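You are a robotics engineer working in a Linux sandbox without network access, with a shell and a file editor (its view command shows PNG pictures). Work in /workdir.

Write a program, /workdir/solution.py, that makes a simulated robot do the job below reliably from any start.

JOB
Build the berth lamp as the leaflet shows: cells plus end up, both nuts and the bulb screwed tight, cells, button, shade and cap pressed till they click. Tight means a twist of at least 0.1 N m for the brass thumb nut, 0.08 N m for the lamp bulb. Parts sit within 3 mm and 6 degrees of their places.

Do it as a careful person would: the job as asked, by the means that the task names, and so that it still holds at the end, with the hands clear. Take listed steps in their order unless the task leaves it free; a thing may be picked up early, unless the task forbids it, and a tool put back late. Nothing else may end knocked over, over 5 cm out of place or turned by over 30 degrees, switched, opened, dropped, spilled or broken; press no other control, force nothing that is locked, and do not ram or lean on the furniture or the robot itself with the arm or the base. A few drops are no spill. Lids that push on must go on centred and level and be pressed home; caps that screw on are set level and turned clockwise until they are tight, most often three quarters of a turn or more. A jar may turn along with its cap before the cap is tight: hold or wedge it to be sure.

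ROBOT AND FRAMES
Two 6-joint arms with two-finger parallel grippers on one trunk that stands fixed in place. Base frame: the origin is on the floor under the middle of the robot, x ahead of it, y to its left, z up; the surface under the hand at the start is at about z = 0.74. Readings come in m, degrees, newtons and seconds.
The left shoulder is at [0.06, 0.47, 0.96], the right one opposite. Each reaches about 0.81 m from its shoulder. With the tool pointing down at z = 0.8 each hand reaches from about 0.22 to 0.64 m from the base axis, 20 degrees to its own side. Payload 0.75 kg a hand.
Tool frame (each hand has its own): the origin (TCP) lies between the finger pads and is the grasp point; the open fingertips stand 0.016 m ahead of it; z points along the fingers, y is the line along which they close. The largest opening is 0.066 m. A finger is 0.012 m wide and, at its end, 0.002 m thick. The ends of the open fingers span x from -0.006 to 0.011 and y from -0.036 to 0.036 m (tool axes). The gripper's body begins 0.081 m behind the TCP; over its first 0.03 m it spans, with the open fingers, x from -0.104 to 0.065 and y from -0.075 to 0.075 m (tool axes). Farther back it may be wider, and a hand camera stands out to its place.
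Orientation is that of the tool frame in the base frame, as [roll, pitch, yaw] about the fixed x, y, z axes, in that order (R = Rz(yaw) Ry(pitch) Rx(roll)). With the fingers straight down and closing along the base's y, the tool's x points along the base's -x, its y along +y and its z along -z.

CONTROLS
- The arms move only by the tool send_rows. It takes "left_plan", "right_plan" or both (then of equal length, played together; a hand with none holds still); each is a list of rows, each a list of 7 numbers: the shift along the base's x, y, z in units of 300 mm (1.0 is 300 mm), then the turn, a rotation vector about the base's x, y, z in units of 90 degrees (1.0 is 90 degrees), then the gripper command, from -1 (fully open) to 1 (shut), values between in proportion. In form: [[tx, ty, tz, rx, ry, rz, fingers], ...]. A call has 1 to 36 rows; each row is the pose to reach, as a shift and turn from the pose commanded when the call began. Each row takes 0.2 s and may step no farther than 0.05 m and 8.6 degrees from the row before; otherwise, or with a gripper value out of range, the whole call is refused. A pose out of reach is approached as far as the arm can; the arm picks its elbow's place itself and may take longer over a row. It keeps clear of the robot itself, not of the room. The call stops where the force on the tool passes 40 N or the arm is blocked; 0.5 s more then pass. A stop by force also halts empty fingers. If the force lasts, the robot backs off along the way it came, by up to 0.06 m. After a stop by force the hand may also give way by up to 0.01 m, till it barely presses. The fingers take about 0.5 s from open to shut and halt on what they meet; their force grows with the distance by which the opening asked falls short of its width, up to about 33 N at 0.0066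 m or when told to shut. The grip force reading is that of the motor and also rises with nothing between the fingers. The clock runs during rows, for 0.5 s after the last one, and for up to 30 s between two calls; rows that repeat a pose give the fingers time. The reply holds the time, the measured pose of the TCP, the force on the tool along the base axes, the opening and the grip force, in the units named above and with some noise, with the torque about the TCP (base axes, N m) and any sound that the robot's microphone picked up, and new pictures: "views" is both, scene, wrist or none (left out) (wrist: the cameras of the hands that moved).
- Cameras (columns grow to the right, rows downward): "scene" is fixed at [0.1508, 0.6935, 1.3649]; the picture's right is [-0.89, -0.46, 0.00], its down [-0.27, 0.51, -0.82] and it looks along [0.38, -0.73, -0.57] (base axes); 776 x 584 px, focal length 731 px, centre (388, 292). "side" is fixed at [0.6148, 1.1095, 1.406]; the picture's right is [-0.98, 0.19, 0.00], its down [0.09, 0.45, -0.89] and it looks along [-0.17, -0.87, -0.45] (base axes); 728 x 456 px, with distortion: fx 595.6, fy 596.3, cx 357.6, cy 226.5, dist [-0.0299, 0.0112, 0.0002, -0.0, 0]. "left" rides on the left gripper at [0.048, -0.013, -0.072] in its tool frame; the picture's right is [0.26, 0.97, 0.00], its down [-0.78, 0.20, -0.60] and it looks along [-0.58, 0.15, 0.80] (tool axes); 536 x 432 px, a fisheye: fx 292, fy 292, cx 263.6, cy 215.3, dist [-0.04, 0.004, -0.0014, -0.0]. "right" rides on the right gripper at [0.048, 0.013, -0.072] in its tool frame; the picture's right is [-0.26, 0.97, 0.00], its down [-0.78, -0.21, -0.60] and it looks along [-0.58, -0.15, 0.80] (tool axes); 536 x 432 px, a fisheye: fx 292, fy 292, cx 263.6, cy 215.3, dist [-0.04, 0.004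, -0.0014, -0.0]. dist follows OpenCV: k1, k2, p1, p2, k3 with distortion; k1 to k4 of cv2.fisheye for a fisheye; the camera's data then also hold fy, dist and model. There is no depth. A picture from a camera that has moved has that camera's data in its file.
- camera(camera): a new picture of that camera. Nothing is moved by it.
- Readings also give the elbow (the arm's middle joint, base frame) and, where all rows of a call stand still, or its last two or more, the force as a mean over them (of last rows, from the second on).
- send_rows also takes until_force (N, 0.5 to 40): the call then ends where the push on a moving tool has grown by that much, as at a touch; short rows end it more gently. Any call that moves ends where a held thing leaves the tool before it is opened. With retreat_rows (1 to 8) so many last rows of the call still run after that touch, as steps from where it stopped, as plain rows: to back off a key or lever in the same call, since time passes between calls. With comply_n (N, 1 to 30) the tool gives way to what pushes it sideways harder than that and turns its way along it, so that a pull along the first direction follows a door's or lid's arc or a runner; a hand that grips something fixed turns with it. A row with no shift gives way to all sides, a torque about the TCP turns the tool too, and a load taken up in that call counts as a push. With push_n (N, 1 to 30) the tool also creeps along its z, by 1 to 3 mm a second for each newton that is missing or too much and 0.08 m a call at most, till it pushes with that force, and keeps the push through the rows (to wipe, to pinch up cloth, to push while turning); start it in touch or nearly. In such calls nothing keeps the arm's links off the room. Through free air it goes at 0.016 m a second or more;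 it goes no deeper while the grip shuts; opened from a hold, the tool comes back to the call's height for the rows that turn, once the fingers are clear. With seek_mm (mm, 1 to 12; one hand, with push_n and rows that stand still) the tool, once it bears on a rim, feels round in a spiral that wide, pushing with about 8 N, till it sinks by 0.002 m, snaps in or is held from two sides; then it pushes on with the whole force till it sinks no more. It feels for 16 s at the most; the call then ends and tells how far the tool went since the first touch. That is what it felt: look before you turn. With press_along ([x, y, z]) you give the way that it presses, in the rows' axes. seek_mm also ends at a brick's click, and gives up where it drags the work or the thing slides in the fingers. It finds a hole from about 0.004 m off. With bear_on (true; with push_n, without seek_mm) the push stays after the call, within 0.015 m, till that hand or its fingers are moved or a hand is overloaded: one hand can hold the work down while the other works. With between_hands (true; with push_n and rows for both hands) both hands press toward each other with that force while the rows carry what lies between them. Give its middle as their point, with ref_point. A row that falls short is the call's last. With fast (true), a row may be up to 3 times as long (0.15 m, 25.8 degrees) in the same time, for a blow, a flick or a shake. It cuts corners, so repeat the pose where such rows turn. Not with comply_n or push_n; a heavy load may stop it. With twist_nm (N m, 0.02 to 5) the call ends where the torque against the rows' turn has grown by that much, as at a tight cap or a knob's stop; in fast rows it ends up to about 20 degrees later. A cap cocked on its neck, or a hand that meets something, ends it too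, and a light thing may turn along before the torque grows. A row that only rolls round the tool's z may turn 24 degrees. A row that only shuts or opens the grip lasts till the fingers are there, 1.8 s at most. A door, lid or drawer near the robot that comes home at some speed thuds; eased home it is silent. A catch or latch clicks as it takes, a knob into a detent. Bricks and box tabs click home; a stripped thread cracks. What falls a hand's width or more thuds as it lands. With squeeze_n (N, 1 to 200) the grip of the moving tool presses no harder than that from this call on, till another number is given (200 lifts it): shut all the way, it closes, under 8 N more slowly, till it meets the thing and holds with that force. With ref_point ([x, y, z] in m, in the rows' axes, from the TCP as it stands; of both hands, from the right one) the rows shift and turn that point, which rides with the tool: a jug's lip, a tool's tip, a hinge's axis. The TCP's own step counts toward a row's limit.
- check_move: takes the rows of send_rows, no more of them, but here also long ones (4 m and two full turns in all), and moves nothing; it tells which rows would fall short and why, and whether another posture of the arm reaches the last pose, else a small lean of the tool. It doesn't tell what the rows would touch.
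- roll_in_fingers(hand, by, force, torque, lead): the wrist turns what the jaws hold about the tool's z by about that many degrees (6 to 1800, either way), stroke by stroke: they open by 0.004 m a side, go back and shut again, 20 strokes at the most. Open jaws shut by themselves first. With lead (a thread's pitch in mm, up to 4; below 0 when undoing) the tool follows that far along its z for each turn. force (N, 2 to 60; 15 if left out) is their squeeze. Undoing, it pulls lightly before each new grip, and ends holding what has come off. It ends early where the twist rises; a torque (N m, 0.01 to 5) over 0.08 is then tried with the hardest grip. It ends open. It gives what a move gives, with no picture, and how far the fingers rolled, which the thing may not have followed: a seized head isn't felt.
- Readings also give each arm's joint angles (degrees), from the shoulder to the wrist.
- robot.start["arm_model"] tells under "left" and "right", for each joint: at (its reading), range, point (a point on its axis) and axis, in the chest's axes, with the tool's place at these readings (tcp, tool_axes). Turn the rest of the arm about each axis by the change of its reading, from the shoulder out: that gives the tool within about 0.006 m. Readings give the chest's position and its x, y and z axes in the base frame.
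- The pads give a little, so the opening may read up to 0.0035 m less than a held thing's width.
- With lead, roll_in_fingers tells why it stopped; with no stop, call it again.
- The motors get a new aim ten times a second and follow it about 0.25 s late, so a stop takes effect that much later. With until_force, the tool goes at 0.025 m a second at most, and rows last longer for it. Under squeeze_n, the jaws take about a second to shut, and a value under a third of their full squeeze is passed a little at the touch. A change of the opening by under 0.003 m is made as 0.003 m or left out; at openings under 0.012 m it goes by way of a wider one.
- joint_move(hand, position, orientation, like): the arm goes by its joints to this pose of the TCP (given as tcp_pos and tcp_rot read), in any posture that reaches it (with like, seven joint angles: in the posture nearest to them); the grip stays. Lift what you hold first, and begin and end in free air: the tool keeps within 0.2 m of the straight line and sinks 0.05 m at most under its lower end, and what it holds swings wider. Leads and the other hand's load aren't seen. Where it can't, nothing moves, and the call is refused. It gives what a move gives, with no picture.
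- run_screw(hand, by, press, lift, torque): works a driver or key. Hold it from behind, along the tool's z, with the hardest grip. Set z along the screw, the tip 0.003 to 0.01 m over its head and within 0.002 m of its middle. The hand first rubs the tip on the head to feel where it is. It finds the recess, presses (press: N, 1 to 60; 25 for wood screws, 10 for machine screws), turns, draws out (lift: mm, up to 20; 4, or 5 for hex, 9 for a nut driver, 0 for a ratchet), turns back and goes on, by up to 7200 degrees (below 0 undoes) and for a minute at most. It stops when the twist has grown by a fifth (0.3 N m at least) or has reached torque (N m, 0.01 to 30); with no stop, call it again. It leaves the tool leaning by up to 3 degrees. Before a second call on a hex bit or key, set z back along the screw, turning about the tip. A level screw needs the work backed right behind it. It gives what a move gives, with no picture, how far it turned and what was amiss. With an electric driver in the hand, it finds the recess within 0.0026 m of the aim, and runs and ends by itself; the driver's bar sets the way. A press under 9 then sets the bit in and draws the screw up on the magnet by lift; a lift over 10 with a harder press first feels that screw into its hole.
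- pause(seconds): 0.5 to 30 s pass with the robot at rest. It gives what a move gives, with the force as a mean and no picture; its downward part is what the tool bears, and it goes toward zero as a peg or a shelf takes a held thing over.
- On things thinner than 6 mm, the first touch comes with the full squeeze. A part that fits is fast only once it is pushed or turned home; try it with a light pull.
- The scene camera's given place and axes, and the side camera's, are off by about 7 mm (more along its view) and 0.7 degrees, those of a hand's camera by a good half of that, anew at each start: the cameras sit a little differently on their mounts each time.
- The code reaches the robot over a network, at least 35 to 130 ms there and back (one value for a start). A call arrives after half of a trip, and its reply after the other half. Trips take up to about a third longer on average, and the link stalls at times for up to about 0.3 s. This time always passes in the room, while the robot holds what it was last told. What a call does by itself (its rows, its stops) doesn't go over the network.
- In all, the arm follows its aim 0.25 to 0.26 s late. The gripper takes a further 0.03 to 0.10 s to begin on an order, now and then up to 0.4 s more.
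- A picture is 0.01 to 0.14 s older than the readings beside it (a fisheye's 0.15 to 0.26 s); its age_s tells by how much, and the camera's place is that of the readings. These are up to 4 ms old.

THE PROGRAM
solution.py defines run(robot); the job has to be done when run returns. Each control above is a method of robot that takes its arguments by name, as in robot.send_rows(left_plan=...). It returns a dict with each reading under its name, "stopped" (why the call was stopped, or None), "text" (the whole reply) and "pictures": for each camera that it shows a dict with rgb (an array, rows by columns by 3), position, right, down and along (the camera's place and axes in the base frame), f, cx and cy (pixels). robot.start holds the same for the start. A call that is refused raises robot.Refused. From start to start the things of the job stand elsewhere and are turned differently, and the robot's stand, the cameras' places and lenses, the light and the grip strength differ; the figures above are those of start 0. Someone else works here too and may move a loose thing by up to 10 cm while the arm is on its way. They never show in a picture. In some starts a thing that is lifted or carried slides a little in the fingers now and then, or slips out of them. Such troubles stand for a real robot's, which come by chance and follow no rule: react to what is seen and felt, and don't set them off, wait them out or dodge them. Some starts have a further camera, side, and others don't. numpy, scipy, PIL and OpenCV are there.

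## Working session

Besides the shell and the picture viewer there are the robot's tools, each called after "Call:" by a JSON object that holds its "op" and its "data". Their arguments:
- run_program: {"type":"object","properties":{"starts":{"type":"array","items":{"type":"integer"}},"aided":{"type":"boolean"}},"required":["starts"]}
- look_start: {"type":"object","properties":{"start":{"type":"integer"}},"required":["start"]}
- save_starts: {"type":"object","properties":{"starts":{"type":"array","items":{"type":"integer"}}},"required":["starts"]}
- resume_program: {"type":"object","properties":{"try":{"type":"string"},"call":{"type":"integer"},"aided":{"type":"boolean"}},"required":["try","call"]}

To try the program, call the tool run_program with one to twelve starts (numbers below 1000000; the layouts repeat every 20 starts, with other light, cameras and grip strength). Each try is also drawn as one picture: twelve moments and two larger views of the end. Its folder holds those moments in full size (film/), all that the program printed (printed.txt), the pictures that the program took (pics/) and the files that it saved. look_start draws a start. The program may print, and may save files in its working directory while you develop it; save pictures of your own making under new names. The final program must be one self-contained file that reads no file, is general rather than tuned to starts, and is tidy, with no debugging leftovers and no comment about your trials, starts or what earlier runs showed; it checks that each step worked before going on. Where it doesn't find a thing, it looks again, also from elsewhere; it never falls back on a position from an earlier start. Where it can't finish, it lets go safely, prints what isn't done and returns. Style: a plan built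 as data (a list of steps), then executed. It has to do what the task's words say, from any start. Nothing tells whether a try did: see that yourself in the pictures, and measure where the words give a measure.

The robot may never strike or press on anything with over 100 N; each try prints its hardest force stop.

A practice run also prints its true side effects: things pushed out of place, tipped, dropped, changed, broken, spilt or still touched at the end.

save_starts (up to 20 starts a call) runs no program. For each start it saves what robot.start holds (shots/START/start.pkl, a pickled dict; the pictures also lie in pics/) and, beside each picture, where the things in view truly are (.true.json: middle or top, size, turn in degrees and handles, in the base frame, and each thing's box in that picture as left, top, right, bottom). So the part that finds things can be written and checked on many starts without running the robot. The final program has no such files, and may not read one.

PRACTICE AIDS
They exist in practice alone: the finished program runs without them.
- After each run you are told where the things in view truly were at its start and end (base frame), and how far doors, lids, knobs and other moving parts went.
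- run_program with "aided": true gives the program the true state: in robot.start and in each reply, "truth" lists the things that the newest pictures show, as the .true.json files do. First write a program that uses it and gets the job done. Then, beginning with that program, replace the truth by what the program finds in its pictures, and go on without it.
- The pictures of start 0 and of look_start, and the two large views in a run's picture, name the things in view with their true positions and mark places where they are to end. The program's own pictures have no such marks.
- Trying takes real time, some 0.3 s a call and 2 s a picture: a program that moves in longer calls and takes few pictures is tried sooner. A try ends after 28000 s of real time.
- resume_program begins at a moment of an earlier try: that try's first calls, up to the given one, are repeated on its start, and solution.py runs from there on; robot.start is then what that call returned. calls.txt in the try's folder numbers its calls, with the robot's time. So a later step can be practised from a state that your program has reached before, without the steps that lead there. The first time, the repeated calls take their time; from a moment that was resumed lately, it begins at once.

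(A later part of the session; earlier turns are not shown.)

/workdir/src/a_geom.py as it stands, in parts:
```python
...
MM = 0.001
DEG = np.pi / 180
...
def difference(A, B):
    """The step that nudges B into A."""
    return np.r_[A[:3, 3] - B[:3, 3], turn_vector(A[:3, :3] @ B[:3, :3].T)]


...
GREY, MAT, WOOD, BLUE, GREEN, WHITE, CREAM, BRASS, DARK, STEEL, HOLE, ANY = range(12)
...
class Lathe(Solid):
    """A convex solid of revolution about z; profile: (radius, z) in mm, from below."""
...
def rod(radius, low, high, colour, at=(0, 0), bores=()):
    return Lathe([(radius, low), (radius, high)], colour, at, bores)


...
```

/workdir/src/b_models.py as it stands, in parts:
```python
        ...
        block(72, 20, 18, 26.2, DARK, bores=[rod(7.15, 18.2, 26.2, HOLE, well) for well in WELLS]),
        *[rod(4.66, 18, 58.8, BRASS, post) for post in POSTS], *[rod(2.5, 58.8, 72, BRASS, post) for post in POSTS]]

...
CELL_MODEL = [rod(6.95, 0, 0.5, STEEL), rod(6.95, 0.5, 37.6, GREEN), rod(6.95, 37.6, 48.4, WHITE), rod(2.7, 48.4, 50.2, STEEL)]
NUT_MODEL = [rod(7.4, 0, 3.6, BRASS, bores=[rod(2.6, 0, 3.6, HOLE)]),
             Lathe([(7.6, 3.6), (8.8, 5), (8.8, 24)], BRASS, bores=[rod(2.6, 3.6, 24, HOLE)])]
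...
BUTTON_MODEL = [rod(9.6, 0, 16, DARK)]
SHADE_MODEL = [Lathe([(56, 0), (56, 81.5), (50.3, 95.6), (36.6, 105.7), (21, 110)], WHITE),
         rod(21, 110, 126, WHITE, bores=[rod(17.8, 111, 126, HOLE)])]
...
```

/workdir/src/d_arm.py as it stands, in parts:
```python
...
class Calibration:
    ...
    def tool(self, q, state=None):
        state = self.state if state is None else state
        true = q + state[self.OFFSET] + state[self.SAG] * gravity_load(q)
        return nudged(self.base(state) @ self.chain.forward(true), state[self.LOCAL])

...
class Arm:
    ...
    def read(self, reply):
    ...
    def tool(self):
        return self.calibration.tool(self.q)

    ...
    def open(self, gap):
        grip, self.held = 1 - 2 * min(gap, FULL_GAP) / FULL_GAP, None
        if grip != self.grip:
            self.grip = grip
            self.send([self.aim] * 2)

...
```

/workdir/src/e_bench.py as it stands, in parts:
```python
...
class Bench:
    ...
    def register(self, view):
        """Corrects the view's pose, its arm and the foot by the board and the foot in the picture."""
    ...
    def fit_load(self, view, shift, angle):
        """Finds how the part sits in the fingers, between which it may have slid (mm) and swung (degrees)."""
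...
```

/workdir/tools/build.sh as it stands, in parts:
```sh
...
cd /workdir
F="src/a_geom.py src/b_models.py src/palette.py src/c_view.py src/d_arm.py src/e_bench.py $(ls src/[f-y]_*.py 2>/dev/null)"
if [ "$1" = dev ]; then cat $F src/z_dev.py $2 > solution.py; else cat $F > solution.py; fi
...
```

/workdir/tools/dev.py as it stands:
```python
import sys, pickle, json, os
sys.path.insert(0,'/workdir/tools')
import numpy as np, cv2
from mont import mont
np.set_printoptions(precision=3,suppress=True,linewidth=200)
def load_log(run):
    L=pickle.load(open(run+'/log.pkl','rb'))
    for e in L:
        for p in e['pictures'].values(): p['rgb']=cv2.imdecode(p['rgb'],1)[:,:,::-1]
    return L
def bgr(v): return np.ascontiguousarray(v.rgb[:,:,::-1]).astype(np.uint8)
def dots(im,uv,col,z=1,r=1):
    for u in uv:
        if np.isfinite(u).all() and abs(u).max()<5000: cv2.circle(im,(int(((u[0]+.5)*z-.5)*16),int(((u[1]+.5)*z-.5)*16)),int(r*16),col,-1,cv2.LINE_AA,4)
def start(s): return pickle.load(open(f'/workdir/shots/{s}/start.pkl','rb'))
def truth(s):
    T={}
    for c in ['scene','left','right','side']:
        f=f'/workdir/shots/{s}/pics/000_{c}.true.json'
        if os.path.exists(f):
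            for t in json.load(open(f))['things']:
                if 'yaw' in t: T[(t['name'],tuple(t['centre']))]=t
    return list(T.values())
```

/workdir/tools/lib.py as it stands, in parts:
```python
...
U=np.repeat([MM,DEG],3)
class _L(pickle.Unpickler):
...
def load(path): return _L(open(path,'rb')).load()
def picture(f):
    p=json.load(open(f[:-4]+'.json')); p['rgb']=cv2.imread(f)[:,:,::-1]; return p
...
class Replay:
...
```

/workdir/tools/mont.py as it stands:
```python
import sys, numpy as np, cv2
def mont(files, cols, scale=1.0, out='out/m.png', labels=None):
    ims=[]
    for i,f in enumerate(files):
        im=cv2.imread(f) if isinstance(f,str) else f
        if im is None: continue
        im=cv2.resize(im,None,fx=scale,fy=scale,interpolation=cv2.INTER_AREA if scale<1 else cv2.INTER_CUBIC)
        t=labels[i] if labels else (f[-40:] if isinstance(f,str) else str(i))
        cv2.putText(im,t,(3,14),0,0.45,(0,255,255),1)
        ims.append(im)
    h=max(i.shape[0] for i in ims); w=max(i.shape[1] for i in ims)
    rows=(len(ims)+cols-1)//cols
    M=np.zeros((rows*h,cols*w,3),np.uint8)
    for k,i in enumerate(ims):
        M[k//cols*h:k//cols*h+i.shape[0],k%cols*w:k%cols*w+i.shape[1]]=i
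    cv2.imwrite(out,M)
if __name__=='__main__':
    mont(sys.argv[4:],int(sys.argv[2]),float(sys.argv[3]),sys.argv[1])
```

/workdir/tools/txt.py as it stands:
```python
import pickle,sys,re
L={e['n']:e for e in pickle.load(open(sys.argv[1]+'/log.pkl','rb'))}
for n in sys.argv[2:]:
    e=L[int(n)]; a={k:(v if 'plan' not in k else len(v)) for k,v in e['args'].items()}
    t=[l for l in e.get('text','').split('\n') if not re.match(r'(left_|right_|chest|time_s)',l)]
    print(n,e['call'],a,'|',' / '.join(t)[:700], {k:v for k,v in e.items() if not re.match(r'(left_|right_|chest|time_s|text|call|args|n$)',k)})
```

```bash
cd /workdir; export OPENBLAS_NUM_THREADS=1; python - <<'EOF'
s=open('src/b_models.py').read()
a=s.index("NUT_MODEL"); b=s.index("SHADE_MODEL")
s=s[:a]+'''NUT_MODEL = [rod(7.2, 0, 3.6, BRASS, bores=[rod(2.7, 0, 3.6, HOLE)]),
             Lathe([(7.9, 3.6), (8.9, 4), (8.9, 21.7), (8.1, 24)], BRASS, bores=[rod(2.7, 3.6, 24, HOLE)])]
BULB_MODEL = [rod(6.75, 0, 15.4, STEEL),
              Lathe([(7.1, 15.4), (12.5, 21.5), (12.5, 45.1), (10.4, 49.9), (8.8, 52.6)], CREAM)]
BUTTON_MODEL = [Lathe([(9.9, 0), (9.9, 14.7), (9.2, 16)], DARK)]
'''+s[b:]
s=s.replace("rod(2.5, 58.8, 72, BRASS","rod(2.5, 58.8, 72.8, BRASS")
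open('src/b_models.py','w').write(s)
EOF
cat > tools/load1.py <<'EOF'
# in-hand fits from the anchor at the pick, narrow and wide
exec(open('/workdir/tools/lib.py').read())
import io
for run in sorted(glob.glob('runs/013*')):
    K=load(run+'/looks.pkl'); R=Replay(run); anchor=None; count=0
    for n in sorted(K):
        b=_L(io.BytesIO(K[n][0])).load(); b.robot=R; R.n=n; arm=b.arms[K[n][1]=='right']
        if not arm.held: anchor=None; continue
        if arm.held.kind.name not in sys.argv[1:]: continue
        arm.held.solids=arm.held.kind.solids
        if anchor is None: anchor=arm.in_hand; count=0; print(run[-6:],arm.held.kind.name,'anchor',anchor[:3,3]/MM,anchor[:3,2]/DEG)
        if abs(anchor[2,2])<.9: continue
        count+=1
        if count>4: continue
        v=b.picture(arm); b.register(v); out=''
        for sh,an in((.5,1),(1.5,5)):
            arm.in_hand=anchor; arm.held.pose=arm.tool@anchor
            for _ in range(1 if an<2 else 3): g=b.fit_load(v,sh,an)
            out+=' | %.2f %s'%(g.share,difference(arm.in_hand,anchor)[:5]/U[:5])
        print('   ',n,out)
EOF
python tools/load1.py "thumb nut" "lamp bulb" button | grep -A4 -B0 "anchor" | awk '/anchor/{a=$0;next} /^--/{next} {if(a){print a;a=""} print}'
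```

```text
start0 thumb nut anchor [ 1.01 -0.05 25.24] [  0.33   0.23 -57.29]
    328  | 0.85 [-0.46 -0.08 -0.39  0.28  0.22] | 0.84 [-0.36 -0.17 -0.62  0.46  0.16]
    330  | 0.77 [-0.42 -0.01 -0.35  0.    0.33] | 0.78 [-0.27 -0.08 -0.63  0.08  0.5 ]
    332  | 0.83 [-0.43  0.05 -0.34 -0.02  0.29] | 0.82 [-0.41  0.03 -0.52 -0.07  0.21]
    345  | 0.77 [-0.43  0.05 -0.35 -0.01  0.24] | 0.78 [-0.37  0.03 -0.68 -0.13  0.05]
start0 thumb nut anchor [ 1.09 -0.01 24.82] [  0.32   0.03 -57.29]
    415  | 0.83 [-0.32  0.12 -0.28  0.11  0.17] | 0.83 [-0.37  0.14 -0.4   0.   -0.09]
    417  | 0.87 [-0.34  0.09 -0.27  0.09  0.23] | 0.84 [-0.38  0.11 -0.34  0.04  0.18]
    419  | 0.86 [-0.36  0.06 -0.32  0.2   0.17] | 0.85 [-0.35  0.06 -0.48  0.14  0.02]
    421  | 0.83 [-0.35  0.06 -0.35  0.18  0.18] | 0.83 [-0.28  0.01 -0.62  0.19 -0.07]
start0 lamp bulb anchor [ 0.99  0.09 44.57] [ -0.08  -0.19 -57.3 ]
    483  | 0.88 [-0.63 -0.21 -0.04  0.19 -0.84] | 0.87 [-0.87 -0.27 -0.22  0.37 -1.47]
    486  | 0.77 [-0.46 -0.1  -0.11  0.05 -0.55] | 0.76 [-0.85 -0.1  -0.39  0.2  -1.41]
    488  | 0.80 [-0.49 -0.23 -0.13  0.22 -0.55] | 0.82 [-0.87 -0.15 -0.41  0.27 -1.41]
    490  | 0.78 [-0.57 -0.22 -0.12  0.26 -0.71] | 0.81 [-0.9  -0.07 -0.48  0.21 -1.61]
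start1 thumb nut anchor [ 0.84 -0.01 25.18] [  0.29   0.05 -57.3 ]
    352  | 0.82 [-0.18 -0.06 -0.28  0.23  0.09] | 0.83 [-0.06 -0.12 -0.6   0.31 -0.15]
    354  | 0.88 [-0.25 -0.04 -0.16  0.2   0.16] | 0.88 [-0.24 -0.06 -0.22  0.26  0.13]
    356  | 0.83 [-0.21 -0.01 -0.17  0.15  0.25] | 0.83 [-0.18 -0.05 -0.19  0.24  0.34]
    359  | 0.82 [-0.22  0.02 -0.18  0.06  0.24] | 0.82 [-0.02 -0.02 -0.32  0.1   0.53]
start1 thumb nut anchor [ 2.26  0.01 25.8 ] [  0.02  -0.05 -57.3 ]
    439  | 0.91 [ 0.22 -0.15  0.15 -0.3  -0.44] | 0.92 [ 0.24 -0.18  0.06 -0.26 -0.54]
    441  | 0.86 [ 0.26 -0.04  0.17 -0.46 -0.29] | 0.89 [ 0.29 -0.04  0.08 -0.54 -0.39]
    443  | 0.87 [ 0.3   0.01  0.14 -0.61 -0.21] | 0.86 [ 0.47  0.01 -0.03 -0.7  -0.09]
    456  | 0.88 [ 0.26 -0.09  0.14 -0.4  -0.34] | 0.88 [ 0.35 -0.06  0.06 -0.52 -0.28]
start1 lamp bulb anchor [ 2.18 -0.17 43.95] [  0.14   0.36 -57.29]
    524  | 0.88 [-0.41 -0.49 -0.2   0.55 -0.52] | 0.85 [-0.53 -0.53 -0.61  0.72 -1.15]
    526  | 0.81 [-0.5  -0.37 -0.1   0.36 -0.34] | 0.83 [-0.72 -0.44 -0.17  0.49 -0.71]
    528  | 0.74 [ 0.64  0.48 -0.12 -0.71  1.03] | 0.73 [ 0.88  0.76 -0.47 -0.96  1.02]
    541  | 0.82 [-0.46 -0.43 -0.1   0.42 -0.19] | 0.78 [-0.49 -0.55  0.02  0.52 -0.08]
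start1 button anchor [ 1.15 -0.04 21.42] [  0.05   0.31 -57.29]
    580  | 0.68 [-0.48  0.06  0.09 -0.17  0.24] | 0.82 [-1.01 -0.18  1.27  1.09  1.27]
    582  | 0.67 [-0.41  0.04 -0.18  0.04  0.3 ] | 0.67 [-0.61 -0.    0.27  0.08  0.63]
    584  | 0.71 [-0.43  0.11 -0.04 -0.1   0.41] | 0.76 [-0.81 -0.03  0.85  0.3   0.98]
    586  | 0.73 [-0.42  0.12 -0.06 -0.18  0.38] | 0.74 [-0.76 -0.    0.76  0.19  0.91]
start2 thumb nut anchor [ 1.31  0.02 25.36] [  0.15  -0.12 -57.3 ]
    418  | 0.85 [-0.27 -0.   -0.2  -0.04 -0.09] | 0.84 [-0.3  -0.15 -0.63  0.08 -0.98]
    420  | 0.88 [-0.24  0.08 -0.2  -0.18 -0.03] | 0.89 [-0.12  0.03 -0.71 -0.4  -0.4 ]
    422  | 0.84 [-0.2   0.1  -0.26 -0.19  0.03] | 0.82 [-0.01  0.06 -0.78 -0.45 -0.27]
    435  | 0.82 [-0.19  0.06 -0.22 -0.13  0.09] | 0.82 [-0.05  0.   -0.62 -0.27 -0.16]
start2 thumb nut anchor [ 1.59 -0.02 25.74] [ -0.03   0.1  -57.3 ]
    508  | 0.80 [-0.22  0.29 -0.22  0.03 -0.02] | 0.80 [-0.23  0.32 -0.65 -0.3  -0.81]
    510  | 0.79 [-0.21  0.22 -0.25  0.15  0.01] | 0.82 [-0.02  0.16 -1.13 -0.12 -0.79]
    512  | 0.82 [-0.21  0.19 -0.21  0.2   0.  ] | 0.82 [-0.08  0.16 -1.02  0.01 -0.89]
    525  | 0.82 [-0.21  0.19 -0.21  0.16  0.07] | 0.83 [-0.1   0.15 -0.84  0.03 -0.57]
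start2 lamp bulb anchor [ 1.98  0.17 44.04] [  0.14  -0.37 -57.29]
    586  | 0.80 [ 0.18 -0.12  0.15  0.04 -0.38] | 0.82 [-0.08 -0.26 -0.52  0.5  -1.35]
    588  | 0.77 [ 0.12 -0.12  0.02  0.05 -0.31] | 0.81 [-0.11 -0.25 -0.25  0.39 -0.98]
    590  | 0.76 [ 0.09 -0.14  0.01  0.11 -0.3 ] | 0.76 [-0.11 -0.15 -0.24  0.23 -0.87]
    603  | 0.78 [ 0.09 -0.21  0.03  0.21 -0.25] | 0.77 [ 0.08 -0.33 -0.07  0.42 -0.38]
start2 button anchor [ 1.48 -0.   21.73] [ -0.06   0.03 -57.3 ]
    691  | 0.78 [-0.02 -0.01  0.18  0.45  0.  ] | 0.74 [-0.33 -0.15  1.06  0.38  1.4 ]
    694  | 0.72 [-0.08 -0.1   0.04 -0.28  0.56] | 0.74 [-0.2  -0.12  0.67 -0.29  1.33]
    696  | 0.71 [-0.01 -0.11  0.09 -0.2   0.35] | 0.74 [-0.16 -0.23  0.7   0.26  1.5 ]
    709  | 0.68 [ 0.01 -0.07  0.07  0.06  0.4 ] | 0.69 [-0.07 -0.16  0.53  0.15  1.31]
```

```bash
cd /workdir; export OPENBLAS_NUM_THREADS=1; cat > tools/qs.py <<'EOF'
# qs.py run side a b : joint readings, commanded shifts and forces from call a to b
exec(open('/workdir/tools/lib.py').read())
L=pickle.load(open(sys.argv[1]+'/log.pkl','rb')); s=sys.argv[2]
for e in L:
    if int(sys.argv[3])<=e['n']<=int(sys.argv[4]) and e['call']!='camera':
        a=e['args']; p=a.get(s+'_plan'); what=(np.array(p[-1])*[300,300,300,90,90,90,1]).round(1) if p else np.delete(a['like'],2).round(2) if 'like' in a else ''
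        print(e['n'],'%.1f'%e['time_s'],e['call'][:5],len(p) if p else '',what,'q',np.delete(e[s+'_joint angles'],2),'z %.1f'%(e[s+'_tcp_pos'][2]*1000),'F',e[s+'_contact_force'],'STOP' if e['stopped'] else '',e.get('heard') or '')
EOF
python tools/qs.py runs/015_start2 left 468 481;  python tools/qs.py runs/015_start2 left 510 524; python tools/txt.py runs/015_start2 517
```

```text
468 737.4 send_ 4 [ 0.3  0.1 -2.9  0.1  0.   0.1  0.2] q [ 58.1  34.   82.7   0.7  62.2 134.9] z 841.6 F [0.9, -1.5, -0.7]  
469 738.3 send_ 1 [0. 0. 0. 0. 0. 0. 1.] q [ 58.1  34.   82.7   0.7  62.2 134.9] z 841.5 F [1.2, -2.1, 1.0]  
471 741.5 send_ 35 [-1.4  1.6 -8.5 -0.5  3.8 90.   1. ] q [58.1 34.  82.7  0.7 62.3 91.5] z 841.3 F [0.7, -1.2, 2.6] STOP 
472 742.4 send_ 2 [ 2.4 -3.  14.2 -1.5 -1.  -0.   1. ] q [58.1 34.  82.7  0.8 62.3 91.7] z 841.5 F [2.0, -4.5, -6.2]  
473 743.6 send_ 2 [0.  0.  0.  0.  0.  0.  0.2] q [58.1 33.9 82.7  0.8 62.3 91.7] z 842.1 F [2.0, -3.2, -4.1]  
474 745.5 send_ 7 [ 0.   0.   0.  -0.8  2.  43.5  0.2] q [ 58.4  33.8  82.3  -0.5  62.9 136.3] z 844.0 F [-0.7, 1.5, -3.7]  
476 746.5 joint  [ 58.37  32.22  82.24  -0.53  62.79 136.26] q [ 58.5  33.8  82.3  -0.5  62.9 136.3] z 844.2 F [-0.4, -0.5, -1.9]  
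477 747.8 send_ 4 [-0.1 -0.1 -1.6 -0.4  0.8 -0.1  0.2] q [ 58.1  33.8  82.3   0.5  62.9 135.4] z 844.1 F [0.9, 0.0, -0.1]  
478 749.2 send_ 4 [ 0.4 -0.7  0.1 -0.2 -0.2 -0.1  0.2] q [ 58.1  33.8  82.4   0.5  62.5 135.4] z 843.9 F [0.1, -1.0, -1.4]  
479 750.5 send_ 4 [-0.2  0.7 -3.   0.3  0.2  0.   0.2] q [ 58.1  34.   82.4   0.5  62.5 135.4] z 842.6 F [-2.1, 2.6, -1.2]  
480 751.5 send_ 1 [0. 0. 0. 0. 0. 0. 1.] q [ 58.1  34.   82.4   0.6  62.5 135.4] z 842.5 F [2.0, -5.1, 2.1]  
510 804.7 send_ 4 [ 0.   0.4 -2.7  0.2  0.1 -0.   0.2] q [ 58.   34.3  82.2   0.4  62.6 134.6] z 841.3 F [-1.3, 0.3, -0.9]  
511 805.6 send_ 1 [0. 0. 0. 0. 0. 0. 1.] q [ 58.1  34.2  82.2   0.3  62.6 134.7] z 841.3 F [1.6, -2.8, 1.4]  
513 807.7 send_ 35 [-1.7  2.2 -8.3 -0.7  3.4 90.3  1. ] q [ 58.1  34.2  82.2   0.3  62.6 105.9] z 841.2 F [-0.1, -0.5, 4.0] STOP 
514 808.6 send_ 2 [ 2.8 -3.1 14.1 -1.4 -1.  -0.   1. ] q [ 58.1  34.2  82.2   0.4  62.7 106. ] z 841.5 F [0.5, -2.3, -6.1]  
515 809.6 send_ 2 [0.  0.  0.  0.  0.  0.  0.2] q [ 58.1  34.1  82.2   0.2  62.6 106. ] z 842.3 F [3.0, -4.9, -2.2]  
516 813.1 send_ 15 [   0.     0.     0.     2.4   -4.4 -105.7    0.2] q [57.5 34.1 80.3  1.8 65.2 -0.9] z 851.8 F [-3.5, 5.0, -1.5]  
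517 813.9 joint  [57.43 32.52 80.09  1.71 65.14 -0.95] q [57.5 34.  80.3  1.8 65.2 -0.9] z 851.9 F [0.7, -0.4, -0.7]  
519 815.7 send_ 5 [  1.3  -1.1 -11.5   0.1  -1.2   0.    0.2] q [57.8 34.6 81.7  0.4 62.7 -0.1] z 840.8 F [-2.0, 4.6, -1.7]  
520 817.0 send_ 4 [ 0.5 -1.3  0.6 -0.8 -0.2  0.2  0.2] q [57.8 34.6 81.7  0.7 62.4 -0.2] z 840.8 F [-0.3, 0.9, -0.9]  
521 818.6 send_ 4 [ 0.2 -0.2  0.  -0.  -0.1 -0.2  0.2] q [57.8 34.6 81.6  0.8 62.3 -0.2] z 841.1 F [-0.3, -0.1, -0.8]  
522 819.9 send_ 4 [ 0.2 -0.3  0.3 -0.1  0.   0.   0.2] q [57.8 34.6 81.6  0.6 62.1 -0.2] z 841.2 F [1.8, -1.7, 0.3]  
523 821.3 send_ 4 [-0.1  0.8 -3.9  0.5  0.1 -0.1  0.2] q [57.8 34.9 81.6  0.7 62.1 -0.2] z 838.6 F [-2.8, 4.5, -1.2]  
524 822.2 send_ 1 [0. 0. 0. 0. 0. 0. 1.] q [57.8 34.9 81.6  0.5 62.1 -0.2] z 838.7 F [-0.5, 0.5, -0.1]  
517 joint_move {'hand': 'left', 'position': [0.3226228976260327, 0.04886905312653261, 0.8660679217878652], 'orientation': [-178.4606385705439, 2.2603197829339416, 122.33859762784262], 'like': [57.42863878088734, 32.52086454523572, 0.0, 80.09468444233202, 1.7067163144446404, 65.14009920984088, -0.9503472971825868]} |  {'stopped': None}
```

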